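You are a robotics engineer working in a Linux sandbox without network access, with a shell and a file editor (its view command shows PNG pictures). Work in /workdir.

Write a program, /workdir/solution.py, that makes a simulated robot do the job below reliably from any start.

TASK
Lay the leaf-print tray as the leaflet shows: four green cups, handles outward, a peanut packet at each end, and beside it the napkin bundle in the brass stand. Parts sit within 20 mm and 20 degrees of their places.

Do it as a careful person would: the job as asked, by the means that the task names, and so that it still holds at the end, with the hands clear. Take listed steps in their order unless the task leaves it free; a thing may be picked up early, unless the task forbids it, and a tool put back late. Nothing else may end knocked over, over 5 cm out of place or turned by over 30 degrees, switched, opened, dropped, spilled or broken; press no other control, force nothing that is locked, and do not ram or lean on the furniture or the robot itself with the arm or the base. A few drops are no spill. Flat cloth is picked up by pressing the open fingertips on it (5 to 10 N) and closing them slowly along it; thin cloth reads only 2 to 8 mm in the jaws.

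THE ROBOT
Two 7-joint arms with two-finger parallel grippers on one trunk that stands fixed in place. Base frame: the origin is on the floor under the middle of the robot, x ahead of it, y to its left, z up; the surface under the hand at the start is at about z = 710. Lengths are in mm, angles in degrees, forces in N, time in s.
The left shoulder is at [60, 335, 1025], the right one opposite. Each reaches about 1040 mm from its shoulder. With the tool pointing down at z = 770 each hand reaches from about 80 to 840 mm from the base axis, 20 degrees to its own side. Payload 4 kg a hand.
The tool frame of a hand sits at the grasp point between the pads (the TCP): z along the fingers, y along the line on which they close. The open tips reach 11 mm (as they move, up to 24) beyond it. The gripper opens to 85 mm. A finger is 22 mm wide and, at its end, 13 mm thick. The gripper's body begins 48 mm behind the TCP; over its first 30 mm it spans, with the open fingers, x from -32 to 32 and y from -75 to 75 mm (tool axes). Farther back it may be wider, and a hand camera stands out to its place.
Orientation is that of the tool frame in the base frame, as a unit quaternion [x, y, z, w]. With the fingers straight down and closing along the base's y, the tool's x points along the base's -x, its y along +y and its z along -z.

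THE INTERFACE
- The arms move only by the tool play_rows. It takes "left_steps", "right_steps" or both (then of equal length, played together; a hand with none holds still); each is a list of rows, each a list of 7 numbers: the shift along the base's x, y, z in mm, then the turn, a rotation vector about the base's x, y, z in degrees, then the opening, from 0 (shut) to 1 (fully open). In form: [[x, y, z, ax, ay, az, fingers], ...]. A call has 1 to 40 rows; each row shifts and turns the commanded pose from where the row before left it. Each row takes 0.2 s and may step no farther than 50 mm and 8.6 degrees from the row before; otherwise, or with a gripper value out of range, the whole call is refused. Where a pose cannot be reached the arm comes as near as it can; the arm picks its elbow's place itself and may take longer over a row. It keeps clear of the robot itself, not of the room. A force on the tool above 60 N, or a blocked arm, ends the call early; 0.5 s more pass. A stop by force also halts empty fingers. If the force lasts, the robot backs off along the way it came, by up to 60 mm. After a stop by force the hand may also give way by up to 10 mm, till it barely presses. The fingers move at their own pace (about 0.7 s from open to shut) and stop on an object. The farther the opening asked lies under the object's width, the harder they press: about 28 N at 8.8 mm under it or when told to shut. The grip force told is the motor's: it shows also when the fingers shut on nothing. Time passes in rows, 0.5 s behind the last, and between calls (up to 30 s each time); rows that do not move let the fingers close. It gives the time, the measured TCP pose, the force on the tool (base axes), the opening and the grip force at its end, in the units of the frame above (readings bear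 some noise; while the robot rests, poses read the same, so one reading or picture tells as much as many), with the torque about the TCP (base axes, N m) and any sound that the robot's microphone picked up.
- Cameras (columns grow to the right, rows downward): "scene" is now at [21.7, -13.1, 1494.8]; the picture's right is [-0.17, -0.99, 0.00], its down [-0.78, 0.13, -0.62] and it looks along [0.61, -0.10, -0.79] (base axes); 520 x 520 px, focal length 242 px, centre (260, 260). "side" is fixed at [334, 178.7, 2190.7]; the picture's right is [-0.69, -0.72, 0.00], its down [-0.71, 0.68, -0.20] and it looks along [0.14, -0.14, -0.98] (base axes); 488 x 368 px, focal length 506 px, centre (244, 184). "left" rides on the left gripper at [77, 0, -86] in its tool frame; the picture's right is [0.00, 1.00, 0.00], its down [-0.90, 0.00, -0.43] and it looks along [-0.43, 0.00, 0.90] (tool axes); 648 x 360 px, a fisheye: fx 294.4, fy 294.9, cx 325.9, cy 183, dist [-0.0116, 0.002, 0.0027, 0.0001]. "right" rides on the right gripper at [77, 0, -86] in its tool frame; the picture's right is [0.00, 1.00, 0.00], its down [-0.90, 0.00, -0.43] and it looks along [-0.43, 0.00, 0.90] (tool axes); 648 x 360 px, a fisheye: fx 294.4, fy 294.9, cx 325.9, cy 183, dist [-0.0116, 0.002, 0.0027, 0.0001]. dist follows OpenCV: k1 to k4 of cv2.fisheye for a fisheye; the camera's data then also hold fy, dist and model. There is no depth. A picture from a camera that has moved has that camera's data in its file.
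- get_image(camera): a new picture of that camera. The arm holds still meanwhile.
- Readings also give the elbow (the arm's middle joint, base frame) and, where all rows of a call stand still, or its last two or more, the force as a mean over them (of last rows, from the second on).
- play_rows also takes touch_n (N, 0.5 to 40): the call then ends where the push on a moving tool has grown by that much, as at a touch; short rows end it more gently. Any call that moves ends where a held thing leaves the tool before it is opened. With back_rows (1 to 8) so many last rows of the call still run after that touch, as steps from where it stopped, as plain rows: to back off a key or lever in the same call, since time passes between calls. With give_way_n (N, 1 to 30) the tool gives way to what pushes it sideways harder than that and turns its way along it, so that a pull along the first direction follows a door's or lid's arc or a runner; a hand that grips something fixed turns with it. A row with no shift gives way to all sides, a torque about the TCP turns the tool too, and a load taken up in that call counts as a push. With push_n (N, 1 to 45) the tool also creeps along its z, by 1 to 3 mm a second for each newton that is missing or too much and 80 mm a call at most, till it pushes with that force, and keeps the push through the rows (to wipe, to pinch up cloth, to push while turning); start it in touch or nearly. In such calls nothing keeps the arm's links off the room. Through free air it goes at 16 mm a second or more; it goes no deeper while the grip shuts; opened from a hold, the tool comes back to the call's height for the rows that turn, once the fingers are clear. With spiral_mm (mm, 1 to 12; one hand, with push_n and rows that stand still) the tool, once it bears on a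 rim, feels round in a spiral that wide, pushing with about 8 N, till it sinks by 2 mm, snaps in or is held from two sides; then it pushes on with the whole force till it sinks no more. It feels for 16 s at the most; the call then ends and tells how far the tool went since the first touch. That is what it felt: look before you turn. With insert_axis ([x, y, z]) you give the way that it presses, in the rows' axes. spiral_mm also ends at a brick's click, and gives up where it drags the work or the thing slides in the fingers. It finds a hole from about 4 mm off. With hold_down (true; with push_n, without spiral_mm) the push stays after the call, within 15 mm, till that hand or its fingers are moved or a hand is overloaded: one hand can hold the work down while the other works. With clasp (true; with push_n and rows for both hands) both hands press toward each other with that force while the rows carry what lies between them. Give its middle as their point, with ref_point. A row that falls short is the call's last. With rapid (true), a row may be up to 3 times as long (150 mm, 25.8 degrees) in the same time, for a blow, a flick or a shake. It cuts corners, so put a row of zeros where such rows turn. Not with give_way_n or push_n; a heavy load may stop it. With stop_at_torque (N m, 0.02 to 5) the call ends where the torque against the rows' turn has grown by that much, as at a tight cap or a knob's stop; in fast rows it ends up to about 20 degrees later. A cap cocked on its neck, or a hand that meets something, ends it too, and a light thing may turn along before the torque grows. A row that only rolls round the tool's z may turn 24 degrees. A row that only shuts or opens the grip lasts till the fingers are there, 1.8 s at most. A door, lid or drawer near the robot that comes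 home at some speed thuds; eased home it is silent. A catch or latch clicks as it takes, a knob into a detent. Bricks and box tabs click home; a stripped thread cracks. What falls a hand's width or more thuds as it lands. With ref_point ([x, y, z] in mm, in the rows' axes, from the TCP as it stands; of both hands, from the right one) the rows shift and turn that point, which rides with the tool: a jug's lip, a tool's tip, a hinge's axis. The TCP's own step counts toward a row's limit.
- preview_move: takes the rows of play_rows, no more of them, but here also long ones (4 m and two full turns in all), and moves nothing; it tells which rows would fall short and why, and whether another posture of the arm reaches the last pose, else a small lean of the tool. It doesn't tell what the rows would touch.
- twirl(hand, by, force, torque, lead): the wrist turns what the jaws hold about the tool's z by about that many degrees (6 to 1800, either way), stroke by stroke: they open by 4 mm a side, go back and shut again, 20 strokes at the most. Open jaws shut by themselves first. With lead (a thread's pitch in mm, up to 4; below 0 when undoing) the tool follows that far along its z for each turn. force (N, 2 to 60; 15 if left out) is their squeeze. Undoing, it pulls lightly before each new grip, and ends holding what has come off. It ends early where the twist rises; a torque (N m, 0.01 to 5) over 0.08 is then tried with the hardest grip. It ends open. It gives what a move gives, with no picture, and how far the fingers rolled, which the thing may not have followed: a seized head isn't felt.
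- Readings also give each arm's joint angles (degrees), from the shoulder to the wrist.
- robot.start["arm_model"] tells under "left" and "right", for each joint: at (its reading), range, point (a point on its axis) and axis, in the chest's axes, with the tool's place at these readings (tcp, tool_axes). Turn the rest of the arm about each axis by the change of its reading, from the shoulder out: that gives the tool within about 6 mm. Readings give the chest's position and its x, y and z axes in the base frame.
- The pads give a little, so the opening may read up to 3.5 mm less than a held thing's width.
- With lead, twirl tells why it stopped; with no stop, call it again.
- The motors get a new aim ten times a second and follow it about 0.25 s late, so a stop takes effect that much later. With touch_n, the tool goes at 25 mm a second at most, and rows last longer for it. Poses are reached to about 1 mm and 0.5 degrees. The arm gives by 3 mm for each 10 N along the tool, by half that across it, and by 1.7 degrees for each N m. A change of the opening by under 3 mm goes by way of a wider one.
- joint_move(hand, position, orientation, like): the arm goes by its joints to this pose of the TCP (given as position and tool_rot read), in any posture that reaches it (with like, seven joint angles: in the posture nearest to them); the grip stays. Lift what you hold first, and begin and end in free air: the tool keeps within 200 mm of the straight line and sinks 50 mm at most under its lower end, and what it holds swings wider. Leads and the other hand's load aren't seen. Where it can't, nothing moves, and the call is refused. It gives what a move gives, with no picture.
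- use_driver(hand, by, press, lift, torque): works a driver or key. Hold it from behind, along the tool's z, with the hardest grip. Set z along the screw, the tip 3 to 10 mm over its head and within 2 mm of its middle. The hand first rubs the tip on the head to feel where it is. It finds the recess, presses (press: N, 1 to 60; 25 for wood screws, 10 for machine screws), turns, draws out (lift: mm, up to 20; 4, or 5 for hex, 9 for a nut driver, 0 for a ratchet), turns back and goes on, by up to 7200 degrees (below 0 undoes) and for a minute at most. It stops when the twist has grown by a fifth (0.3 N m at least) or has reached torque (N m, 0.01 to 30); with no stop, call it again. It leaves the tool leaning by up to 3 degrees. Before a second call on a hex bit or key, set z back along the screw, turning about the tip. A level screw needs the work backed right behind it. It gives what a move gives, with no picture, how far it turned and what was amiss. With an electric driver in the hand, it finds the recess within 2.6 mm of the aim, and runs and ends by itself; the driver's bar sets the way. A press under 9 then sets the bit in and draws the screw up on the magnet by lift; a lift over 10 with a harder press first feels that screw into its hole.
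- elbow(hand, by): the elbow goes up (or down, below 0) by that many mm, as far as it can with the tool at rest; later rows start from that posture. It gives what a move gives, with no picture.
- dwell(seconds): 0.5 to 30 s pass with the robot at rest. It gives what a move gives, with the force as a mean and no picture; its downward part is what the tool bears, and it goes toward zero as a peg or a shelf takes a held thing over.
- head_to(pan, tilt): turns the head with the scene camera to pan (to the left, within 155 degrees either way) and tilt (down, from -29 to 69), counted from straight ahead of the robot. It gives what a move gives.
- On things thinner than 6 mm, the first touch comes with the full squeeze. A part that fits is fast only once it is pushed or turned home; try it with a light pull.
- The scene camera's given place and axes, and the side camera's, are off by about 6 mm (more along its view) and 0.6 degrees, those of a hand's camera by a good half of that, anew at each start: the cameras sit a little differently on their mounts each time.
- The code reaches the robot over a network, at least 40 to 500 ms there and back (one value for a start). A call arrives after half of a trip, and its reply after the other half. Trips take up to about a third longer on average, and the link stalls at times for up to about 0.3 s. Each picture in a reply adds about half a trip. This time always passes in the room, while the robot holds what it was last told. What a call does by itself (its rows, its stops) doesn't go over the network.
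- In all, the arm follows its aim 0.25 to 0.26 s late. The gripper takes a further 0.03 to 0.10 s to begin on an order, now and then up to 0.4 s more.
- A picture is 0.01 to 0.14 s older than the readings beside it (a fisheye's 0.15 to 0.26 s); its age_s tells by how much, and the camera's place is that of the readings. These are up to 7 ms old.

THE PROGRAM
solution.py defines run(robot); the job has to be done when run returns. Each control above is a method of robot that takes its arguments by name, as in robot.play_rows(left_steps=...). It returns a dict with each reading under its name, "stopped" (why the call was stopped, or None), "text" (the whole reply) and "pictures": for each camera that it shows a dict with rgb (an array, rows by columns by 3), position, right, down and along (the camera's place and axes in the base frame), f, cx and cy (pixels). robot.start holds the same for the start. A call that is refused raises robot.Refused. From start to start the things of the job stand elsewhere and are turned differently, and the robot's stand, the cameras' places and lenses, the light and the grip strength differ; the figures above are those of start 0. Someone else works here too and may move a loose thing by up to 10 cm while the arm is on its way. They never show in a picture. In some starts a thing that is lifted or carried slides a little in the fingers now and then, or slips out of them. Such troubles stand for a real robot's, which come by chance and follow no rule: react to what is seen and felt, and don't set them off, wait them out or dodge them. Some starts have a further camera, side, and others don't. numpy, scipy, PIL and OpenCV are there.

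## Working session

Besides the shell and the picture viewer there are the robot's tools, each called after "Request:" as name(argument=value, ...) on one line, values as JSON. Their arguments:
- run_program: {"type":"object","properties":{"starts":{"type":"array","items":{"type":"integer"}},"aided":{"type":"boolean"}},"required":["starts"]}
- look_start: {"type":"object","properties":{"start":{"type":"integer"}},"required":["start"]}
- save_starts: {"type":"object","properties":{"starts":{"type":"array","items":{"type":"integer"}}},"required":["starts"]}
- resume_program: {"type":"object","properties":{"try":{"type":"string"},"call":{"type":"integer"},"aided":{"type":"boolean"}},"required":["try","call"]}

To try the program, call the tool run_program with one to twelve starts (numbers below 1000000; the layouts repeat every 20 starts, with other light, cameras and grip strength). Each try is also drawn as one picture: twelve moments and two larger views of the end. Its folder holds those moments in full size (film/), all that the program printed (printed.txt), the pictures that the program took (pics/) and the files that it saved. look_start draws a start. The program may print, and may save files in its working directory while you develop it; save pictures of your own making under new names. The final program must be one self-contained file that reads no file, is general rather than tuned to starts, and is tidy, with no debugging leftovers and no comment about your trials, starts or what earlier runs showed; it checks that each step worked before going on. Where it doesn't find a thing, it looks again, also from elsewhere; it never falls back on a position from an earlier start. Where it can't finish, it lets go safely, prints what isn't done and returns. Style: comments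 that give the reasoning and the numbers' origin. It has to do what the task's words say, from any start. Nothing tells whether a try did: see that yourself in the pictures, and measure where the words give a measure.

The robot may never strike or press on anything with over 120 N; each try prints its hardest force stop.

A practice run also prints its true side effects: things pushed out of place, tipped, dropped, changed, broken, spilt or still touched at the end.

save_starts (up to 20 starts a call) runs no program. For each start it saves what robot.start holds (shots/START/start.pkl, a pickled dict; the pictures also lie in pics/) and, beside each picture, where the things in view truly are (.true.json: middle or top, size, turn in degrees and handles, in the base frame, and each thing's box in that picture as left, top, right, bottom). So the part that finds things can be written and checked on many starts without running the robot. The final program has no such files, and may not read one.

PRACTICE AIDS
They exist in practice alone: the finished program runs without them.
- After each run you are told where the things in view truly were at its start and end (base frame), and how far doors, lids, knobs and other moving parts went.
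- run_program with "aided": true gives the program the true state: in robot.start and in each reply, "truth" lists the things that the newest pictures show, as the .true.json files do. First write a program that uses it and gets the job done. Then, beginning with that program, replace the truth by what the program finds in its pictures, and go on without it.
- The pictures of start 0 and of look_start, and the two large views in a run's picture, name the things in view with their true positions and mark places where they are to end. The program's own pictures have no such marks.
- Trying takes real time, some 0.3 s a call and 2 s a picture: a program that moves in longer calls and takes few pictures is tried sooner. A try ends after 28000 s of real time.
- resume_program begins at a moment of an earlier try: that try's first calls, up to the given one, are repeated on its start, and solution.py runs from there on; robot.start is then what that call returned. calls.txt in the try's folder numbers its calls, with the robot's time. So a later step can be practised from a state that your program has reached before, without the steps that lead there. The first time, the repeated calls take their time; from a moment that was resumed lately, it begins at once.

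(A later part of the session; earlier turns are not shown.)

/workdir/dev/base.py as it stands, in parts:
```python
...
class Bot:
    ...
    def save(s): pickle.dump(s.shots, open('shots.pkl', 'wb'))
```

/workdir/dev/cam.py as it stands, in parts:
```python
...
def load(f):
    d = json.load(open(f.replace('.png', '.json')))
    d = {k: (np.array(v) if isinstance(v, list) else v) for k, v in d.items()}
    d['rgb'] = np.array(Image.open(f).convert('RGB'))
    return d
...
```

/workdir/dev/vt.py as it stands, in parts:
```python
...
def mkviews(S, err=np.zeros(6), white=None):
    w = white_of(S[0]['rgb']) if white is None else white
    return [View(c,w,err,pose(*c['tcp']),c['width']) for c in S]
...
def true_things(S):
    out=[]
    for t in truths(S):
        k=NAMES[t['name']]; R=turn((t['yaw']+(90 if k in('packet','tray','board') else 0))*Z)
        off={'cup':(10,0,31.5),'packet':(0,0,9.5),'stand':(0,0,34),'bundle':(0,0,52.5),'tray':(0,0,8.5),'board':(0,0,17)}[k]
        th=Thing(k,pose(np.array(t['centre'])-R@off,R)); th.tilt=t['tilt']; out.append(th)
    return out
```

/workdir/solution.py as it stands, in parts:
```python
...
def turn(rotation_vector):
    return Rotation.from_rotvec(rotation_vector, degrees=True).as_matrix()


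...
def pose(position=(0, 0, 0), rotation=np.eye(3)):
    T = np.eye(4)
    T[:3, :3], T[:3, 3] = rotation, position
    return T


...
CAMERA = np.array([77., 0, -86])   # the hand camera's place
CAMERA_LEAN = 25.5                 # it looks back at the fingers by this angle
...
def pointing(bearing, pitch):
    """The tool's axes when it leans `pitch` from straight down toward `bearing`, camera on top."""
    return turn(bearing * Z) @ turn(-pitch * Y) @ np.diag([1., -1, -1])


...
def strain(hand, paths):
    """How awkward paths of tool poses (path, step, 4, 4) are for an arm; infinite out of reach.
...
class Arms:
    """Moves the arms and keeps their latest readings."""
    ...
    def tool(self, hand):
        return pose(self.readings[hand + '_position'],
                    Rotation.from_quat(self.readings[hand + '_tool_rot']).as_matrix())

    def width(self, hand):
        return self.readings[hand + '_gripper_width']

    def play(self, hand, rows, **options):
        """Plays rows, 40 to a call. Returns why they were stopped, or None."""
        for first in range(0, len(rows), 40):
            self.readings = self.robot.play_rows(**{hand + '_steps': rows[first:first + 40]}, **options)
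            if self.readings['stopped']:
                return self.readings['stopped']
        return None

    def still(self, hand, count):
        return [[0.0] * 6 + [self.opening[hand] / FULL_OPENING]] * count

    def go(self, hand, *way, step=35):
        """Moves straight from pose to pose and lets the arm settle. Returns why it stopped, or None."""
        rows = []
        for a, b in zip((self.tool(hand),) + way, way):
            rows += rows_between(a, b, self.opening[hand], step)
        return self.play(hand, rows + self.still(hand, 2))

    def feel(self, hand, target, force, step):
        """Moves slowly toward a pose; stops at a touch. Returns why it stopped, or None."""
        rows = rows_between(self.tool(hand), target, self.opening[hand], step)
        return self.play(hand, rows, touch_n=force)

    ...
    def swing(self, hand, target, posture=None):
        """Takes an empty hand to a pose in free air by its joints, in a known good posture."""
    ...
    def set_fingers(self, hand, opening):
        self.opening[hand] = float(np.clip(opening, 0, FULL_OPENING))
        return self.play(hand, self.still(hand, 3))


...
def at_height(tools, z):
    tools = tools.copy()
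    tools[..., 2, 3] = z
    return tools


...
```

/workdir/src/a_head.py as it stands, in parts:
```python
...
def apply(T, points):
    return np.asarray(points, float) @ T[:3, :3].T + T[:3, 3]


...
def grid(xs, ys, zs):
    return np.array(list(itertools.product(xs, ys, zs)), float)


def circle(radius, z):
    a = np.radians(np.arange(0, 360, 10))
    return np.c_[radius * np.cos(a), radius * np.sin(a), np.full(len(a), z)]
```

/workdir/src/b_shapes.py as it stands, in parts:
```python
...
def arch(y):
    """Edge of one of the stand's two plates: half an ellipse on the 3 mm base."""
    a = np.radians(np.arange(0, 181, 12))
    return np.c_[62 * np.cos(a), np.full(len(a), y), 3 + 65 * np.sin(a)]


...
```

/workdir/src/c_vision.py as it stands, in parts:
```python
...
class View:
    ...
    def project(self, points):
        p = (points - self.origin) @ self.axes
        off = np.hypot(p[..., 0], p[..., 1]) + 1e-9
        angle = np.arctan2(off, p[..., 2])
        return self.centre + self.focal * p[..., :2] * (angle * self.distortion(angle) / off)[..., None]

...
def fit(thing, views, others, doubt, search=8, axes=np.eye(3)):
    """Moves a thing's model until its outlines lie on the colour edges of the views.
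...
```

```bash
cd /workdir; for s in 5 14 0; do echo == $s; grep -v "^\[[0-9]* p[0-9]*\]      " runs/011_start$s/log.txt | cut -c1-200 | grep -v "grip\|close cup\|lowered"; done
```

```text
== 5
[60 p7] recognise True 6s {'right': array([ 1.1,  1.8,  4.7,  0. ,  0. , -0.4])}
[60 p7] MOVE cup at (705, -267, 718), turned -75, leaning 0 -> [954.2 -32.4 714. ] yaw 1 tip 0 | right pitch 58 tcp [ 3.7  1.  56.6] cost 2.0 room [15.4 81.3] 2s
[92 p9]    held cup at (955, -34, 749), turned 1, leaning 0 q0.28 err [2.8 0.7 0.7] yaw 2 truetilt 0 shift [-0. -0. -0.] turn [0. 0. 0.]
[96 p9]    stop play_rows row 9 (right hand): touch [956.8 -31.5 770.9] [-1.5 -2.   0.9]
[105 p10] MOVE cup at (715, -115, 718), turned 111, leaning 0 -> [ 669.8 -114.   716.8] yaw -20 tip 0 | right pitch 12 tcp [ 0.7 -0.7 54.6] cost 4.6 room [76.5 37.2] 7s
[145 p12]    held cup at (670, -115, 747), turned -20, leaning 1 q0.74 err [-0.2 -0.5 -2.3] yaw 1 truetilt 1 shift [ 1.6 -0.2  2.2] turn [ 0.4 -0.6  0.1]
[149 p12]    stop play_rows row 10 (right hand): touch [ 669.9 -113.3  773.2] [ 0.4 -1.   0.9]
[158 p13] MOVE cup at (672, -115, 718), turned -21, leaning 0 -> [ 955.6 -110.4  714. ] yaw 1 tip 0 | right pitch 58 tcp [-2.1 -2.1 60.8] cost 2.5 room [30.3  7.9] 1s
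[187 p15]    held cup at (956, -110, 750), turned -2, leaning 0 q0.45 err [ 1.2 -0.8 -1.5] yaw -1 truetilt 0 shift [0.2 0.9 0.2] turn [-2.4 -0.1  1.8]
[191 p15]    stop play_rows row 11 (right hand): touch [ 953.9 -112.   774.5] [0.4 0.1 0.9]
[201 p16] MOVE cup at (564, -276, 716), turned 134, leaning 17 -> [870.2 -33.9 714. ] yaw -179 tip 0 | right pitch 43 tcp [-3.7  1.  56.6] cost 1.0 room [83.3 19.7] 1s
[235 p18]    held cup at (870, -35, 749), turned -17, leaning 3 q0.58 err [19.6 -4.2 -2.8] yaw 163 truetilt 2 shift [-4.3 -0.5 -3.4] turn [139.3  -0.2 -82.7]
[235 p18]    text right hand out of reach, approached as far as the arm can: row 4 (row 4: joint 4 at its end (1 is at the shoulder); short by 1.0 mm and 6.0 degrees)
[237 p18]    text right hand out of reach, approached as far as the arm can: row 1 (row 1: joint 4 at its end (1 is at the shoulder); short by 1.0 mm and 4.0 degrees)
[265 p19]    held cup at (755, -125, 739), turned -81, leaning 15 q0.45 err [  5.8 -18.5  -3.8] yaw 159 truetilt 17 shift [-6.1 -0.9 -4.7] turn [138.2  -0.1 -84.5]
[268 p19]    text right hand out of reach, approached as far as the arm can: row 2 (row 2: joint 4, 5 at its end (1 is at the shoulder); short by 5.0 mm and 4.0 degrees)
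[269 p19]    text right hand out of reach, approached as far as the arm can: row 1 (row 1: joint 4 at its end (1 is at the shoulder); short by 7.0 mm and 6.0 degrees)
[270 p19]    text right hand out of reach, approached as far as the arm can: row 33 (row 33: joint 4, 5 at its end (1 is at the shoulder); short by 3.0 mm and 2.0 degrees)
[278 p19]    text right hand out of reach, approached as far as the arm can: row 1 (row 1: joint 4 at its end (1 is at the shoulder); short by 3.0 mm and 2.0 degrees)
[300 p19]    stop play_rows row 16 (right hand): touch [ 653.9 -222.8  776.9] [1.2 0.2 0.4]
[306 p19]    text right hand out of reach, approached as far as the arm can: row 3 (row 3: joint 4, 6 at its end (1 is at the shoulder); short by 7.0 mm and 0.0 degrees)
[309 p19] SETBACK the cup met something above its place
[309 p19]    text right hand out of reach, approached as far as the arm can: row 3 (row 3: joint 6 at its end (1 is at the shoulder); short by 30.0 mm and 0.0 degrees)
[342 p24] recognise True 4s {'right': array([ 1.1,  1.8,  4.7,  0. ,  0. , -0.4])}
[342 p24] MOVE cup at (521, -84, 715), turned -98, leaning 14 -> [872.2 -35.7 714. ] yaw -179 tip 0 | right pitch 61 tcp [-3.8  0.  56.6] cost 1.4 room [65.8 19.1] 1s
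[372 p26]    held cup at (872, -37, 778), turned -179, leaning 3 q0.55 err [-0.3 -1.1 -1.5] yaw -2 truetilt 1 shift [-0.2  1.1  4.1] turn [ 0.2 -2.6  0.3]
[377 p26]    stop play_rows row 10 (right hand): touch [873.7 -34.8 773. ] [-0.2 -0.6  0. ]
[386 p27] MOVE cup at (676, -209, 718), turned 54, leaning 0 -> [ 873.4 -113.7  714. ] yaw -179 tip 0 | right pitch 33 tcp [ 1.3  1.3 61.9] cost 2.0 room [99.  12.4] 0s
[415 p29]    held cup at (873, -115, 749), turned -179, leaning 4 q0.70 err [-1.4 -0.6 -0.4] yaw 7 truetilt 5 shift [-4.8  1.4 -2.6] turn [0.4 3.9 0.2]
[419 p29]    stop play_rows row 8 (right hand): touch [ 876.2 -109.3  777.9] [1.1 0.9 0.7]
[428 p30] MOVE stand at (626, 65, 718), turned -1, leaning 0 -> [ 919. -338.  710.] yaw 1 tip 0 | right pitch 58 tcp [-38.6   0.   57.5] cost 4.4 room [ 3.8 77.8] 1s
[442 p31]    failed locate q0.34
[442 p31] SETBACK the stand is not where it should be
[471 p36] recognise True 5s {'right': array([ 1.1,  1.8,  4.7,  0. ,  0. , -0.4])}
[471 p36] MOVE stand at (626, 65, 718), turned -0, leaning 0 -> [ 669.5 -173.6  716.8] yaw 20 tip 0 | right pitch 12 tcp [-2.1  0.  77.9] cost 5.5 room [ 4.3 99. ] 13s
[497 p37]    close stand at (624, 64, 718), turned -1, leaning 0 q0.47 err [-0.6 -2.  -0. ] yaw -1 truetilt 0
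[499 p37]    stop play_rows row 9 (right hand): touch [622.1  63.6 812.9] [-1.  -0.4  1. ]
[502 p37] SETBACK the hand met something on its way to the stand
[528 p42] recognise True 6s {'right': array([ 1.1,  1.8,  4.7,  0. ,  0. , -0.4])}
[528 p42] MOVE stand at (626, 65, 718), turned -0, leaning 0 -> [ 921.1 -337.7  710. ] yaw 1 tip 0 | right pitch 58 tcp [-38.6   0.   57.5] cost 6.3 room [ 4.1 77.8] 11s
[554 p43]    failed locate q0.31
[554 p43] SETBACK the stand is not where it should be
[583 p48] recognise True 4s {'right': array([ 1.1,  1.8,  4.7,  0. ,  0. , -0.4])}
[583 p48] MOVE stand at (626, 65, 718), turned -0, leaning 0 -> [ 669.6 -173.8  716.8] yaw 20 tip 0 | right pitch 0 tcp [-12.    0.   76.8] cost 6.5 room [ 4.2 99. ] 11s
== 14
[61 p7] recognise True 7s {'right': array([ 2. , -1.6,  4.9, -0.2, -0. , -0. ])}
[61 p7] MOVE cup at (662, -325, 718), turned -47, leaning 0 -> [903.5 -79.5 714. ] yaw 1 tip 0 | right pitch 58 tcp [ 3.7 -1.  56.6] cost 0.8 room [52.5 55. ] 2s
[94 p9]    held cup at (903, -79, 749), turned 1, leaning 1 q0.39 err [ 0.3  0.5 -0.9] yaw 1 truetilt 0 shift [-0.7 -0.5  1.5] turn [-0.1 -1.3 -0.2]
[98 p9]    stop play_rows row 9 (right hand): touch [906.5 -80.8 772. ] [ 1.1 -0.4  0.5]
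[107 p10] MOVE cup at (489, -279, 718), turned -95, leaning 0 -> [ 905.2 -157.5  714. ] yaw 1 tip 0 | right pitch 58 tcp [-2.1 -2.1 60.8] cost 1.6 room [29.9 11.5] 1s
[132 p12]    held cup at (906, -157, 750), turned 1, leaning 1 q0.48 err [1.4 0.5 0. ] yaw 2 truetilt 1 shift [1.1 0.  1.9] turn [-0.  -0.6 -0. ]
[137 p12]    stop play_rows row 8 (right hand): touch [ 902.1 -160.7  776.4] [0.4 0.3 1.2]
[146 p13] MOVE cup at (679, -133, 715), turned 136, leaning 15 -> [819.5 -81.3 714. ] yaw -179 tip 0 | right pitch 19 tcp [-2.1 -1.2 55.2] cost 0.2 room [12.1 22.7] 1s
[171 p15]    held cup at (820, -81, 750), turned -179, leaning 0 q0.70 err [-1.2  1.7 -1. ] yaw -1 truetilt 2 shift [ 0.3  0.3 -0.4] turn [ 0.1 -0.2  0. ]
[176 p15]    stop play_rows row 8 (right hand): touch [822.7 -80.1 769.6] [-0.1  0.2  0.9]
[185 p16] MOVE cup at (514, -123, 718), turned -132, leaning 0 -> [ 821.2 -159.2  714. ] yaw -179 tip 0 | right pitch 24 tcp [ 1.   1.  62.2] cost 0.9 room [40.8 12.2] 0s
[211 p18]    held cup at (820, -160, 750), turned -176, leaning 0 q0.49 err [ 0.   0.2 -0.7] yaw 2 truetilt 0 shift [-0.5  0.1  0.2] turn [ 1.2  0.  -2.8]
[215 p18]    stop play_rows row 10 (right hand): touch [ 821.7 -160.1  777.1] [ 0.1 -0.2 -0.3]
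[225 p19] MOVE stand at (575, 5, 718), turned 0, leaning 0 -> [ 867.9 -383.3  710. ] yaw 1 tip 0 | right pitch 58 tcp [-38.6   0.   57.5] cost 4.5 room [ 3.6 77.8] 15s
[253 p20]    close stand at (575, 5, 718), turned 2, leaning 0 q0.40 err [ 0.2  1.8 -0. ] yaw 2 truetilt 0
[256 p20]    stop play_rows row 3 (right hand): touch [537.3   2.7 820.4] [-1.1  0.9  0.6]
[257 p20] SETBACK the hand met something on its way to the stand
[288 p25] recognise True 5s {'right': array([ 2. , -1.6,  4.9, -0.2, -0. , -0. ])}
[288 p25] MOVE stand at (576, 5, 718), turned -0, leaning 0 -> [530.4  36.3 718.4] yaw -20 tip 0 | right pitch 0 tcp [ 0.   0.  78.1] cost 5.5 room [ 4.1 11.8] 12s
[312 p26]    close stand at (574, 4, 718), turned -0, leaning 0 q0.48 err [-0.5  1.3 -0. ] yaw -0 truetilt 0
[314 p26]    stop play_rows row 11 (right hand): touch [575.    4.  812.8] [0.1 1.1 1. ]
[317 p26] SETBACK the hand met something on its way to the stand
[344 p31] recognise True 5s {'right': array([ 2. , -1.6,  4.9, -0.2, -0. , -0. ])}
[344 p31] MOVE stand at (576, 5, 718), turned -0, leaning 0 -> [ 870.  -383.5  710. ] yaw 1 tip 0 | right pitch 50 tcp [-43.7   0.   62.4] cost 5.9 room [ 4.2 78.4] 13s
[372 p32]    close stand at (575, 5, 718), turned 2, leaning 0 q0.41 err [ 0.2  1.9 -0. ] yaw 2 truetilt 0
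[374 p32]    stop play_rows row 4 (right hand): touch [532.2   3.2 817.9] [0.3 0.4 1.5]
[376 p32] SETBACK the hand met something on its way to the stand
[407 p37] recognise True 5s {'right': array([ 2. , -1.6,  4.9, -0.2, -0. , -0. ])}
[407 p37] MOVE stand at (576, 5, 718), turned 0, leaning 0 -> [530.4  36.4 718.5] yaw -20 tip 0 | right pitch 0 tcp [ 0.   0.  78.1] cost 6.2 room [ 3.8 11.8] 16s
[441 p38]    failed locate q0.28
[441 p38] SETBACK the stand is not where it should be
[473 p43] recognise True 6s {'right': array([ 2. , -1.6,  4.9, -0.2, -0. , -0. ])}
[473 p43] MOVE stand at (576, 5, 718), turned -0, leaning 0 -> [530.4  36.3 718.5] yaw -20 tip 0 | right pitch 12 tcp [-2.1  0.  77.9] cost 6.2 room [ 2.8 19.2] 16s
== 0
[53 p7] recognise True 6s {'right': array([-2.2, -1.6,  4.3,  0.1,  0.1, -0.1])}
[53 p7] MOVE cup at (517, -385, 718), turned 37, leaning 0 -> [ 804.1 -130.5  714. ] yaw 1 tip 0 | right pitch 24 tcp [ 1.6  0.9 54.9] cost 0.4 room [21.8 99. ] 2s
[84 p9]    held cup at (804, -131, 778), turned -2, leaning 0 q0.66 err [ 1.1 -1.  -0.3] yaw -2 truetilt 0 shift [0.6 0.8 1. ] turn [-1.2 -0.2  2.8]
[89 p9]    stop play_rows row 9 (right hand): touch [ 805.8 -129.1  770.2] [-0.3 -0.2 -0.3]
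[97 p10] MOVE cup at (395, -388, 716), turned 32, leaning 18 -> [ 805.9 -208.5  714. ] yaw 1 tip 0 | right pitch 42 tcp [ 1.3  1.3 54.9] cost 1.1 room [99.   9.4] 1s
[123 p12]    held cup at (809, -204, 750), turned 1, leaning 4 q0.66 err [2.7 0.3 1.1] yaw 0 truetilt 1 shift [ 1.   1.  -0.2] turn [0.3 3.9 0.1]
[126 p12]    stop play_rows row 8 (right hand): touch [ 806.3 -206.1  770.5] [-0.9  0.3  1.3]
[135 p13] MOVE cup at (573, -224, 716), turned 172, leaning 19 -> [ 720.1 -132.4  714. ] yaw -179 tip 0 | right pitch 7 tcp [-0.9 -0.2 54.6] cost 0.0 room [60.4 37.3] 1s
[157 p15]    held cup at (733, -129, 757), turned -179, leaning 8 q0.47 err [7.4 2.  5.3] yaw 1 truetilt 1 shift [ 7.   0.4 -6.2] turn [0.7 7.8 0. ]
[159 p15]    stop play_rows row 9 (right hand): touch [ 715.4 -133.6  770.7] [-0.5 -0.4 -0.6]
[161 p16]    held cup at (709, -137, 718), turned -179, leaning 8 q0.70 err [-0.1 -0.8  0.2] yaw 2 truetilt 8 shift [ 1.   1.1 -0.9] turn [ 0.2  0.1 -0.1]
[168 p17] MOVE cup at (710, -137, 714), turned -179, leaning 0 -> [ 720.1 -132.4  714. ] yaw -179 tip 0 | right pitch 12 tcp [-0.9 -0.2 54.6] cost 0.0 room [46.5 37.3] 1s
[187 p19]    held cup at (734, -128, 758), turned -179, leaning 9 q0.48 err [8.1 2.2 5.9] yaw 2 truetilt 1 shift [ 7.1  0.2 -6.3] turn [0.5 8.6 0. ]
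[188 p19]    stop play_rows row 9 (right hand): touch [ 714.9 -133.3  771. ] [ 0.5 -0.2  1. ]
[191 p20]    held cup at (708, -137, 718), turned -179, leaning 8 q0.61 err [ 0.5 -0.6  0.6] yaw 2 truetilt 8 shift [ 1.2  1.2 -0.9] turn [ 0.3  0.9 -0. ]
[198 p21] MOVE cup at (709, -137, 714), turned 178, leaning 0 -> [ 720.1 -132.4  714. ] yaw -179 tip 0 | right pitch 12 tcp [-0.9 -0.2 54.6] cost 0.0 room [49.3 37.3] 1s
[217 p23]    held cup at (734, -128, 758), turned -179, leaning 8 q0.47 err [8.4 2.  5.7] yaw -1 truetilt 1 shift [ 6.7  0.5 -6.3] turn [0.5 7.9 0. ]
[219 p23]    stop play_rows row 9 (right hand): touch [ 715.3 -133.4  771.1] [-0.2 -0.1 -0.5]
[222 p24]    held cup at (708, -137, 718), turned -179, leaning 7 q0.68 err [ 0.3 -0.7  0.4] yaw 0 truetilt 8 shift [ 0.4  1.1 -0.7] turn [ 0.4  0.4 -0. ]
[228 p25] MOVE cup at (710, -135, 714), turned -179, leaning 0 -> [ 720.1 -132.4  714. ] yaw -179 tip 0 | right pitch 12 tcp [-0.9 -0.2 54.6] cost 0.0 room [46.7 37.3] 1s
[247 p27]    held cup at (731, -130, 758), turned -179, leaning 7 q0.52 err [7. 1. 5.] yaw 2 truetilt 0 shift [ 6.1  0.9 -6.2] turn [0.1 7.1 0. ]
[251 p27]    stop play_rows row 4 (right hand): touch [ 715.6 -133.1  769.2] [0.5 0.2 0.5]
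[253 p28]    held cup at (712, -136, 717), turned -179, leaning 5 q0.60 err [ 0.2 -1.1  1.3] yaw 2 truetilt 5 shift [ 1.1  1.2 -2.1] turn [-0.1  2.4 -0. ]
[259 p29] MOVE cup at (399, -205, 718), turned -33, leaning 0 -> [ 721.9 -210.4  714. ] yaw -179 tip 0 | right pitch 12 tcp [-0.7  0.7 54.6] cost 0.2 room [60.4 13.4] 0s
[286 p31]    held cup at (724, -211, 758), turned -178, leaning 1 q0.58 err [-0.4 -0.5 -0.5] yaw -1 truetilt 1 shift [ 1.6 -0.   1.8] turn [0.1 0.3 0. ]
[290 p31]    stop play_rows row 10 (right hand): touch [ 721.8 -209.8  770.2] [0.1 0.8 0.7]
[299 p32] MOVE stand at (476, -47, 718), turned -180, leaning 0 -> [ 769.  -434.4  710. ] yaw -179 tip 0 | right pitch 12 tcp [ 2.1 -0.  77.9] cost 3.3 room [ 3.7 71. ] 1s
[308 p33]    close stand at (475, -48, 718), turned 180, leaning 0 q0.57 err [ 0.4 -0.6 -0. ] yaw -0 truetilt 0
[310 p33]    stop play_rows row 10 (right hand): touch [472.9 -47.4 813. ] [-0.4  0.   0.8]
[312 p33] SETBACK the hand met something on its way to the stand
[341 p38] recognise True 4s {'right': array([-2.2, -1.6,  4.3,  0.1,  0.1, -0.1])}
[341 p38] MOVE cup at (714, -134, 713), turned 177, leaning 0 -> [ 729.4 -132.6  714. ] yaw -179 tip 0 | right pitch 12 tcp [-0.5 -0.8 54.6] cost 0.2 room [12.5  9.9] 0s
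[364 p40]    held cup at (730, -133, 751), turned -179, leaning 0 q0.33 err [-0.9 -0.8  0.7] yaw 1 truetilt 0 shift [ 0. -0.  0.] turn [0. 0. 0.]
[368 p40]    stop play_rows row 9 (right hand): touch [ 729.6 -131.6  768.7] [0.2 0.1 1.1]
[377 p41] MOVE stand at (476, -46, 718), turned -180, leaning 0 -> [ 778.1 -434.6  710. ] yaw 1 tip 0 | right pitch 12 tcp [-2.1  0.  77.9] cost 4.1 room [ 3.6 71. ] 1s
[388 p42]    close stand at (477, -48, 718), turned -180, leaning 0 q0.37 err [ 1.5 -0.7 -0. ] yaw 0 truetilt 0
[390 p42]    stop play_rows row 9 (right hand): touch [479.6 -47.2 812.8] [-0.1 -1.   0.1]
[393 p42] SETBACK the hand met something on its way to the stand
[426 p47] recognise True 4s {'right': array([-2.2, -1.6,  4.3,  0.1,  0.1, -0.1])}
[426 p47] MOVE stand at (477, -46, 718), turned -180, leaning 0 -> [ 521.5 -284.8  717.9] yaw 180 tip 0 | right pitch 0 tcp [ 0.   0.  78.1] cost 5.1 room [ 4.2 97.4] 16s
[452 p48]    close stand at (475, -48, 718), turned 180, leaning 0 q0.59 err [ 0.3 -0.6 -0. ] yaw -0 truetilt 0
[454 p48]    stop play_rows row 9 (right hand): touch [476.1 -47.1 812.2] [0.2 0.3 0.8]
[457 p48] SETBACK the hand met something on its way to the stand
[485 p53] recognise True 4s {'right': array([-2.2, -1.6,  4.3,  0.1,  0.1, -0.1])}
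[485 p53] MOVE stand at (476, -46, 718), turned -180, leaning 0 -> [ 778.7 -435.1  710. ] yaw -179 tip 0 | right pitch 12 tcp [ 2.1 -0.  77.9] cost 5.4 room [ 3.6 71. ] 14s
[509 p54]    close stand at (475, -47, 718), turned 180, leaning 0 q0.57 err [ 0.3 -0.4 -0. ] yaw -0 truetilt 0
[511 p54]    stop play_rows row 9 (right hand): touch [472.9 -47.  812.8] [-0.2  0.1  0.6]
[514 p54] SETBACK the hand met something on its way to the stand
[542 p59] recognise True 3s {'right': array([-2.2, -1.6,  4.3,  0.1,  0.1, -0.1])}
[542 p59] MOVE stand at (476, -46, 718), turned -180, leaning 0 -> [ 476.3 -224.9  717.6] yaw 20 tip 0 | right pitch 0 tcp [ 0.   0.  78.1] cost 5.7 room [ 4.1 39.3] 12s
```

```bash
cd /workdir; ls runs/011_start1 | head -20; grep -n "" runs/011_start1/calls.txt | sed -n 125,145p | cut -c1-220; cat dev/vt.py
```

```text
calls.txt
film
film.png
log.txt
pics
printed.txt
rec.pkl
solution.py
125:125 278.9 s preview_move
126:126 280.9 s play_rows
127:127 281.1 s get_image
128:128 283.3 s play_rows
129:129 285.8 s play_rows
130:130 288.3 s play_rows
131:131 291.0 s joint_move
132:132 292.8 s play_rows
133:133 292.9 s get_image
134:134 297.2 s joint_move
135:135 298.4 s play_rows
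136:136 298.5 s get_image
137:137 306.0 s joint_move
138:138 307.2 s play_rows
139:139 307.4 s get_image
140:140 309.6 s joint_move
141:141 310.8 s play_rows
142:142 310.9 s get_image
143:143 314.5 s joint_move
144:144 315.7 s play_rows
145:145 315.8 s get_image
import sys, pickle, time, glob; sys.path.insert(0,'dev')
from PIL import Image
from cam import sheet
for f in sorted(glob.glob('src/*.py')): exec(compile(open(f).read(), f, 'exec'))
np.set_printoptions(precision=1,suppress=True,linewidth=200)
NAMES={'green cup':'cup','peanut packet':'packet','brass napkin stand':'stand','napkin bundle':'bundle','leaf-print serving tray':'tray','snack board':'board'}
def mkviews(S, err=np.zeros(6), white=None):
    w = white_of(S[0]['rgb']) if white is None else white
    return [View(c,w,err,pose(*c['tcp']),c['width']) for c in S]
def truths(S):
    out={}
    for c in S:
        for t in c['truth'] or []:
            if t['name'] in NAMES: out[(t['name'],tuple(t['centre']))]=t
    return list(out.values())
def box_centre(th):
    return apply(th.T,{'cup':(10,0,31.5),'packet':(0,0,9.5),'stand':(0,0,34),'bundle':(0,0,52.5),'tray':(0,0,8.5),'board':(0,0,17)}[th.kind])
def compare(th,TT):
    c=[t for t in TT if NAMES[t['name']]==th.kind]
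    if not c: return None
    t=min(c,key=lambda t:np.linalg.norm(box_centre(th)-t['centre']))
    yaw=t['yaw']+(90 if th.kind in('packet','tray','board') else 0)
    dy=wrap(yaw_of(th.T)-yaw)
    if th.kind in('stand','bundle','tray','board'): dy=wrap(2*dy)/2
    return box_centre(th)-t['centre'],dy,tilt_of(th.T)-t['tilt'],t
def draw(v,things,k=1):
    im=np.ascontiguousarray((np.clip(v.rgb,0,1)**.8*255).astype(np.uint8)); im[v.clear==0]=im[v.clear==0]//2+np.uint8([0,0,70])
    im=cv2.resize(im,None,fx=k,fy=k,interpolation=cv2.INTER_CUBIC)
    for th in things:
        pts=[p for _,p,_ in outlines(th,v)]+([apply(th.T,HANDLE)] if th.kind=='cup' else [])
        for p in pts:
            for u in v.project(p):
                if abs(u).max()<2000: cv2.circle(im,tuple(((u+.5)*k-.5).round().astype(int)),0 if k==1 else 1,(255,0,255),-1)
    return im
import os
def loadset(path):
    S=pickle.load(open(path+'/shots.pkl','rb')); TT=truths(S)
    f=path+'/cal.npy'
    if not os.path.exists(f):
        V=mkviews(S); g=list(guesses('tray',0*X,V[:1],(750,-100),1))[0]
        g=fit(g,V[:1],doubt=(30,30,1,.1,.1,8),search=20)
        np.save(f,calibrate(V[:5],g))
    return S,TT,mkviews(S,np.load(f))
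def show(th,TT):
    c=compare(th,TT)
    return f'{th.kind:6s} q{th.quality:.2f} '+('' if c is None else f'd{c[0]} yaw{c[1]:6.1f} tilt{c[2]:5.1f} (true tilt {c[3]["tilt"]})')
def loadrec(path, recal=False):
    R=pickle.load(open(path+'/rec.pkl','rb')); S=R['shots']
    mk=lambda c,e: View(c,R['white'][c['hand']],e,pose(*c['tcp']),c['width'])
    if recal:
        for h in R['mount']:
            I=[i for i,c in enumerate(S) if c['hand']==h][(h=='right'):][:4]
            tray=[Thing(k,T) for k,T in S[I[0]]['things'] if k=='tray'][0]
            R['mount'][h]=calibrate([mk(S[i],np.zeros(6)) for i in I],tray)
    class L:
        def __getitem__(s,i): return [s[j] for j in range(*i.indices(len(S)))] if isinstance(i,slice) else mk(S[i],R['mount'].get(S[i]['hand'],np.zeros(6)))
    return R,S,L()
def true_things(S):
    out=[]
    for t in truths(S):
        k=NAMES[t['name']]; R=turn((t['yaw']+(90 if k in('packet','tray','board') else 0))*Z)
        off={'cup':(10,0,31.5),'packet':(0,0,9.5),'stand':(0,0,34),'bundle':(0,0,52.5),'tray':(0,0,8.5),'board':(0,0,17)}[k]
        th=Thing(k,pose(np.array(t['centre'])-R@off,R)); th.tilt=t['tilt']; out.append(th)
    return out
```

View /workdir/runs/011_start1/film.png

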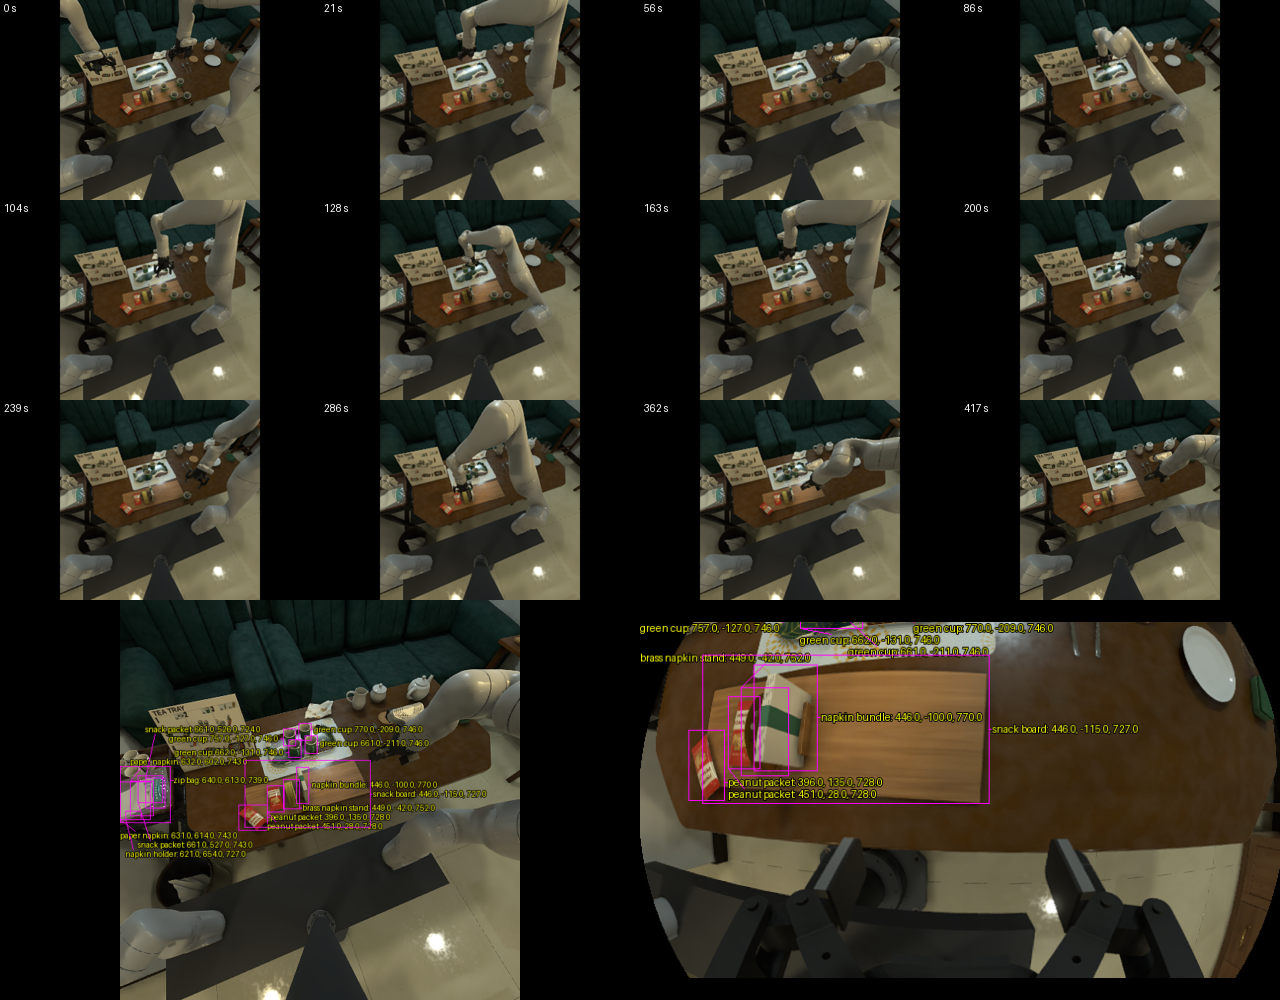

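```bash
cd /workdir; cat > dev/x1.py <<'EOF'

def run(robot):
    import pickle
    from PIL import Image
    A=Arms(robot); A.opening['right']=A.width('right')
    print(A.tool('right')[:3,3], A.width('right'))
    S=[]
    def shot(h):
        o=robot.get_image(camera=h); t=A.tool(h)
        S.append(dict(o['pictures'][h],hand=h,truth=o.get('truth'),tcp=(t[:3,3],t[:3,:3]),width=A.width(h),right_tool=A.tool('right'),right_width=A.width('right')))
    shot('right')
    p=A.tool('right')[:3,3]
    for off,b in (((-170,120,130),-35),((-200,30,130),-10)):
        off=np.array(off,float)
        ahead=-off@turn(b*Z)
        ax=pointing(b, math.degrees(math.atan2(ahead[0],-ahead[2]))+CAMERA_LEAN-30)
        T=pose(p+off-ax@CAMERA,ax)
        print(T[:3,3], strain('left',T[None,None])[0])
        print(A.swing('left',T)); A.play('left',A.still('left',3))
        shot('left')
    pickle.dump(S,open('shots.pkl','wb'))
EOF
cat src/*.py dev/x1.py > solution.py
```

```text
(no output)
```

Request:
resume_program(try="runs/011_start1", call=129, aided=true)

```text
start 1: the program ran to its end; ended at 288 s after 7 calls; force stops 0; side effects: tt napkins is still touched; picture: runs/012_start1/film.png
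truly, at the start (base frame, mm): green cup middle [464.0, -227.0, 750.0], turned -133.0 degrees; green cup middle [476.0, -373.0, 750.0], turned 49.0 degrees; green cup middle [365.0, -265.0, 750.0], turned 74.0 degrees; green cup middle [326.0, -382.0, 747.0], turned -87.0 degrees; peanut packet middle [396.0, 135.0, 728.0], turned 120.0 degrees; peanut packet middle [451.0, 28.0, 728.0], turned -94.0 degrees; brass napkin stand middle [449.0, -42.0, 752.0], turned -2.0 degrees; napkin bundle middle [446.0, -100.0, 770.0], turned -2.0 degrees; snack board middle [446.0, -115.0, 727.0], turned -92.0 degrees; leaflet middle [821.0, 225.0, 830.0], turned -91.0 degrees; placemat middle [708.0, -174.0, 710.0]; leaf-print serving tray middle [712.0, -172.0, 720.0], turned -88.0 degrees; teaspoon middle [650.0, -525.0, 717.0], turned 5.0 degrees; teaspoon middle [655.0, -575.0, 717.0], turned -4.0 degrees
truly, at the end (base frame, mm): green cup middle [769.0, -208.0, 746.0], turned 6.0 degrees; green cup middle [757.0, -127.0, 746.0], turned -3.0 degrees; green cup middle [667.0, -127.0, 746.0], turned -179.0 degrees; green cup middle [661.0, -211.0, 746.0], turned 178.0 degrees; peanut packet middle [396.0, 135.0, 728.0], turned 120.0 degrees; peanut packet middle [451.0, 28.0, 728.0], turned -94.0 degrees; brass napkin stand middle [449.0, -42.0, 752.0], turned -2.0 degrees; napkin bundle middle [446.0, -100.0, 770.0], turned -2.0 degrees; snack board middle [446.0, -115.0, 727.0], turned -92.0 degrees; placemat middle [708.0, -174.0, 710.0]; leaf-print serving tray middle [714.0, -171.0, 719.0], turned -89.0 degrees; paper napkin middle [627.0, 611.0, 742.0]; paper napkin middle [632.0, 602.0, 743.0]; paper napkin middle [630.0, 606.0, 741.0]; paper napkin middle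 [631.0, 614.0, 743.0]; zip bag middle [640.0, 613.0, 739.0]
[446.9 -41.2 811.9] 32.4
[296.0193986   65.41245298 828.85035523] [inf]
False
[268.43252463 -14.99676506 828.55567964] [0.70715024]
False
```

```bash
cd /workdir; ls runs/012_start1/pics runs/012_start1/film; cat > tmp/v.py <<'EOF'
exec(open('dev/vt.py').read())
S=pickle.load(open('runs/012_start1/shots.pkl','rb'))
im=S[0]['rgb']; im=(np.clip(im/255.*1.6,0,1)**.6*255).astype(np.uint8)
Image.fromarray(cv2.resize(im,None,fx=2,fy=2,interpolation=cv2.INTER_CUBIC)).save('tmp/a.png')
EOF
python3 tmp/v.py
```

```text
runs/012_start1/film:
00_0s.png
01_21s.png
02_42s.png
03_69s.png
04_91s.png
05_111s.png
06_128s.png
07_153s.png
08_187s.png
09_225s.png
10_255s.png
11_288s.png

runs/012_start1/pics:
160_right.json
160_right.png
163_left.json
163_left.png
166_left.json
166_left.png
```

View /workdir/tmp/a.png

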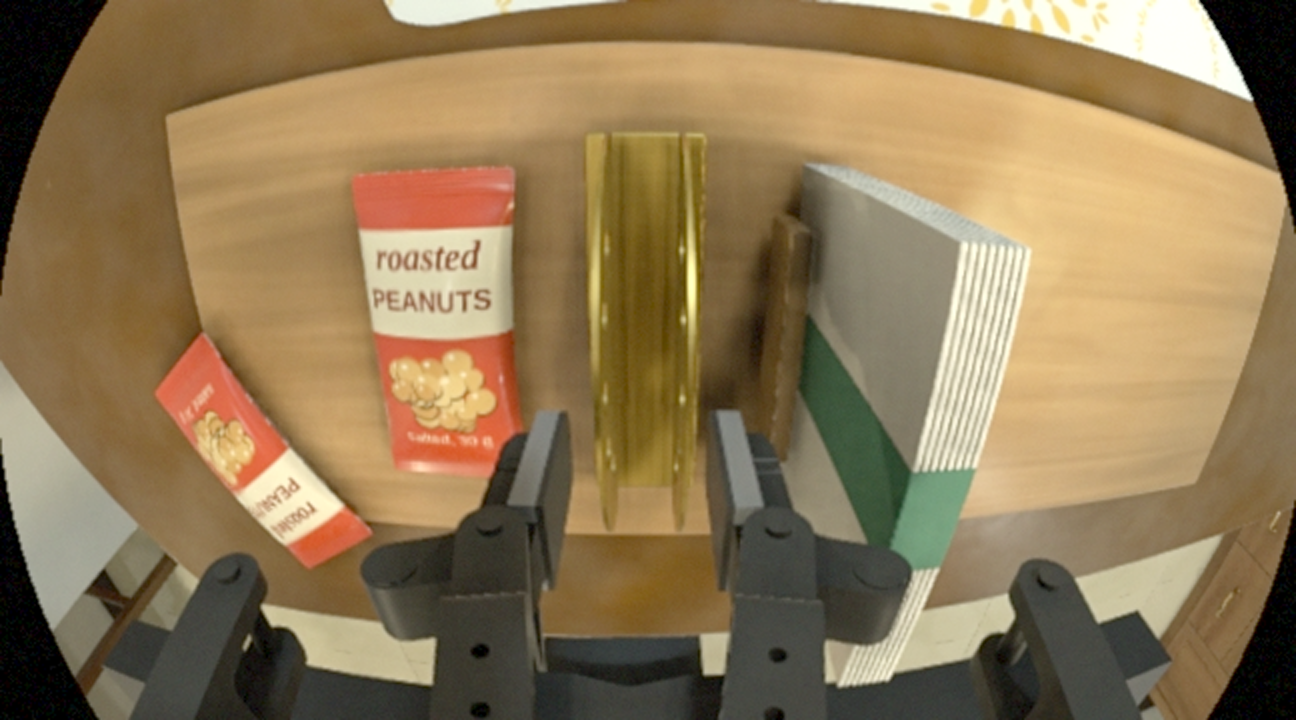

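```bash
cd /workdir; cat > dev/x2.py <<'EOF'

def run(robot):
    A=Arms(robot); A.opening['right']=A.width('right'); h='right'
    o=robot.get_image(camera=h)
    b=[t for t in o['truth'] if t['name']=='napkin bundle'][0]; print(b)
    c=np.array(b['centre'],float); R=turn(b['yaw']*Z); top=c[2]+52.5
    ax=pointing(b['yaw'],0)
    at=lambda d,z: pose(c+R@np.array([0,-(d+7.5),0])+Z*(z-c[2]),ax)
    A.go(h,at_height(A.tool(h),870))
    for op,ds in ((32,(20,26,32,38,44,48,52,55,58,62,66,70,74,78,82)),(25,(46,49,52,55,58)),(66,(44,50,56,62,68,72,76,80,84))):
        z=852; A.go(h,at(ds[0],z)); A.set_fingers(h,op); out=[]
        for d in ds:
            A.feel(h,at(d,z),2,4)
            s=A.feel(h,at(d,760),2,3)
            t=A.tool(h)[:3,3]; out.append(f'{d}:{t[2]-top:.1f}'+('' if s else '*'))
            z=t[2]+8; A.go(h,at(d,z),step=10)
        A.go(h,at(d,852)); print(op,A.width(h),' '.join(out))
    o=robot.get_image(camera=h)
    print([t for t in o['truth'] if t['name']=='napkin bundle'][0])
EOF
cat src/*.py dev/x2.py > solution.py
```

```text
(no output)
```

Request:
resume_program(try="runs/011_start1", call=129, aided=true)

```text
start 1: the program ran to its end; ended at 423 s after 99 calls; force stops 0; side effects: none; picture: runs/013_start1/film.png
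truly, at the start (base frame, mm): green cup middle [464.0, -227.0, 750.0], turned -133.0 degrees; green cup middle [476.0, -373.0, 750.0], turned 49.0 degrees; green cup middle [365.0, -265.0, 750.0], turned 74.0 degrees; green cup middle [326.0, -382.0, 747.0], turned -87.0 degrees; peanut packet middle [396.0, 135.0, 728.0], turned 120.0 degrees; peanut packet middle [451.0, 28.0, 728.0], turned -94.0 degrees; brass napkin stand middle [449.0, -42.0, 752.0], turned -2.0 degrees; napkin bundle middle [446.0, -100.0, 770.0], turned -2.0 degrees; snack board middle [446.0, -115.0, 727.0], turned -92.0 degrees; leaflet middle [821.0, 225.0, 830.0], turned -91.0 degrees; placemat middle [708.0, -174.0, 710.0]; leaf-print serving tray middle [712.0, -172.0, 720.0], turned -88.0 degrees; teaspoon middle [650.0, -525.0, 717.0], turned 5.0 degrees; teaspoon middle [655.0, -575.0, 717.0], turned -4.0 degrees
truly, at the end (base frame, mm): green cup middle [769.0, -208.0, 746.0], turned 6.0 degrees; green cup middle [757.0, -127.0, 746.0], turned -3.0 degrees; green cup middle [667.0, -127.0, 746.0], turned -179.0 degrees; green cup middle [661.0, -211.0, 746.0], turned 178.0 degrees; peanut packet middle [396.0, 135.0, 728.0], turned 120.0 degrees; peanut packet middle [451.0, 28.0, 728.0], turned -94.0 degrees; brass napkin stand middle [449.0, -42.0, 752.0], turned -2.0 degrees; napkin bundle middle [447.0, -101.0, 770.0], turned -2.0 degrees; snack board middle [446.0, -115.0, 727.0], turned -92.0 degrees; placemat middle [708.0, -174.0, 710.0]; leaf-print serving tray middle [714.0, -171.0, 719.0], turned -89.0 degrees; paper napkin middle [627.0, 611.0, 742.0]; paper napkin middle [632.0, 602.0, 743.0]; paper napkin middle [630.0, 606.0, 741.0]; paper napkin middle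 [631.0, 614.0, 743.0]; zip bag middle [640.0, 613.0, 739.0]
{'name': 'napkin bundle', 'centre': [446.0, -100.0, 770.0], 'size': [115.0, 15.0, 105.0], 'yaw': -2.0, 'tilt': 0, 'foot_top_z': [718.0, 823.0]}
32 32.0 20:23.7 26:-10.1 32:-10.0 38:-9.4 44:-9.8 48:-9.6 52:-10.5 55:-62.5* 58:-62.1* 62:-61.8* 66:-63.5* 70:-63.5* 74:-63.5* 78:-61.1* 82:-62.3*
25 25.4 46:-7.7 49:-8.6 52:-63.9* 55:-62.5* 58:-63.8*
66 66.2 44:14.2 50:-22.7 56:-23.6 62:-23.5 68:-23.8 72:-64.3* 76:-62.4* 80:-61.7* 84:-63.2*
{'name': 'napkin bundle', 'centre': [447.0, -101.0, 770.0], 'size': [115.0, 15.0, 105.0], 'yaw': -2.0, 'tilt': 0, 'foot_top_z': [718.0, 823.0]}
```

```bash
cd /workdir; cat > dev/x2.py <<'EOF'

def run(robot):
    A=Arms(robot); A.opening['right']=A.width('right'); h='right'
    o=robot.get_image(camera=h)
    b=[t for t in o['truth'] if t['name']=='napkin bundle'][0]
    c=np.array(b['centre'],float); R=turn(b['yaw']*Z); top=c[2]+52.5
    ax=pointing(b['yaw'],0)
    at=lambda de,z: pose(c+R@np.array([de[1]+57.5,-(de[0]+7.5),0])+Z*(z-c[2]),ax)
    A.go(h,at_height(A.tool(h),870))
    F=-57.5
    for op,ds in ((66,[(57,e) for e in (2,4,6,8,10,12,14)]),(66,[(43,e) for e in (8,10,12,14,16,18,20,23)]),(66,[(15,e) for e in (0,10,14,18,22,26,30,34)]),
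                  (12,[(d,F) for d in (10,12,14,16,18,20,22,24,40,42,44,46,48)]),(54,[(d,F) for d in (60,62,64,66,68)]),(85,[(d,F) for d in (68,70,72,74,76,78)])):
        z=852; A.go(h,at(ds[0],z)); A.set_fingers(h,op); out=[]
        for d in ds:
            A.feel(h,at(d,z),2,4)
            s=A.feel(h,at(d,755),2,3)
            t=A.tool(h)[:3,3]; out.append(f'{d[0] if d[1]==F else d[1]}:{t[2]-top:.1f}'+('' if s else '*'))
            z=t[2]+8; A.go(h,at(d,z),step=10)
            if not s: break
        A.go(h,at(d,852)); print(op,ds[0],A.width(h),' '.join(out))
EOF
cat src/*.py dev/x2.py > solution.py
```

```text
(no output)
```

Request:
resume_program(try="runs/011_start1", call=129, aided=true)

```text
start 1: the program ran to its end; ended at 457 s after 107 calls; force stops 0; side effects: none; picture: runs/014_start1/film.png
truly, at the start (base frame, mm): green cup middle [464.0, -227.0, 750.0], turned -133.0 degrees; green cup middle [476.0, -373.0, 750.0], turned 49.0 degrees; green cup middle [365.0, -265.0, 750.0], turned 74.0 degrees; green cup middle [326.0, -382.0, 747.0], turned -87.0 degrees; peanut packet middle [396.0, 135.0, 728.0], turned 120.0 degrees; peanut packet middle [451.0, 28.0, 728.0], turned -94.0 degrees; brass napkin stand middle [449.0, -42.0, 752.0], turned -2.0 degrees; napkin bundle middle [446.0, -100.0, 770.0], turned -2.0 degrees; snack board middle [446.0, -115.0, 727.0], turned -92.0 degrees; leaflet middle [821.0, 225.0, 830.0], turned -91.0 degrees; placemat middle [708.0, -174.0, 710.0]; leaf-print serving tray middle [712.0, -172.0, 720.0], turned -88.0 degrees; teaspoon middle [650.0, -525.0, 717.0], turned 5.0 degrees; teaspoon middle [655.0, -575.0, 717.0], turned -4.0 degrees
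truly, at the end (base frame, mm): green cup middle [769.0, -208.0, 746.0], turned 6.0 degrees; green cup middle [757.0, -127.0, 746.0], turned -3.0 degrees; green cup middle [667.0, -127.0, 746.0], turned -179.0 degrees; green cup middle [661.0, -211.0, 746.0], turned 178.0 degrees; peanut packet middle [396.0, 135.0, 728.0], turned 120.0 degrees; peanut packet middle [451.0, 28.0, 728.0], turned -94.0 degrees; brass napkin stand middle [449.0, -42.0, 752.0], turned -2.0 degrees; napkin bundle middle [433.0, -100.0, 770.0], turned -2.0 degrees; snack board middle [446.0, -115.0, 727.0], turned -92.0 degrees; placemat middle [708.0, -174.0, 710.0]; leaf-print serving tray middle [714.0, -171.0, 719.0], turned -89.0 degrees; paper napkin middle [627.0, 611.0, 742.0]; paper napkin middle [632.0, 602.0, 743.0]; paper napkin middle [630.0, 606.0, 741.0]; paper napkin middle [631.0, 614.0, 743.0]; zip bag middle [640.0, 613.0, 739.0]
66 (57, 2) 65.9 2:-23.9 4:-25.1 6:-67.3*
66 (43, 8) 65.9 8:14.0 10:-21.0 12:-20.5 14:-22.0 16:-68.0*
66 (15, 0) 65.9 0:-37.6 10:-66.9*
12 (10, -57.5) 11.7 10:24.7 12:24.5 14:24.4 16:23.8 18:20.7 20:-4.2 22:-4.1 24:-4.2 40:-4.7 42:-68.0*
54 (60, -57.5) 55.0 60:-18.5 62:-18.4 64:-68.7*
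85 (68, -57.5) 85.2 68:-32.8 70:-33.4 72:-34.5 74:-35.2 76:-35.3 78:-35.7
```

```bash
cd /workdir; cat > tmp/v.py <<'EOF'
exec(open('dev/vt.py').read())
S=pickle.load(open('runs/012_start1/shots.pkl','rb'))
R=pickle.load(open('runs/011_start1/rec.pkl','rb'))
v=mkviews(S[:1],R['mount']['right'],R['white']['right'])[0]
th=[t for t in true_things(S[:1]) if t.kind=='stand'][0]
print([t for t in S[0]['truth'] if 'stand' in t['name']])
f=fit(th,[v],(),(3,3,.2,.3,.3,3),6); print(th,f,f.T[:3,3],f.quality)
im=(np.clip(v.rgb*1.8,0,1)**.6*255).astype(np.uint8); k=6
im=cv2.resize(im,None,fx=k,fy=k,interpolation=cv2.INTER_CUBIC); im2=im.copy()
for y in (-12.5,-10,10,12.5):
    for u in v.project(apply(f.T,arch(y))): cv2.circle(im,tuple(((u+.5)*k-.5).round().astype(int)),2,(255,0,255),-1)
for u in v.project(apply(f.T,grid((-66,66),(-19,19),(3,)))): cv2.circle(im,tuple(((u+.5)*k-.5).round().astype(int)),3,(0,0,255),-1)
Image.fromarray(np.hstack([im[55*k:275*k,275*k:370*k],im2[55*k:275*k,275*k:370*k]])).save('tmp/a.png')
EOF
python3 tmp/v.py
```

```text
[{'name': 'brass napkin stand', 'centre': [449.0, -42.0, 752.0], 'size': [132.0, 38.0, 68.0], 'yaw': -2.0, 'tilt': 0, 'foot_top_z': [718.0, 786.0]}]
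stand at (449, -42, 718), turned -2, leaning 0 stand at (446, -42, 718), turned -2, leaning 0 [446.4 -42.  718. ] 0.45603806329052476
```

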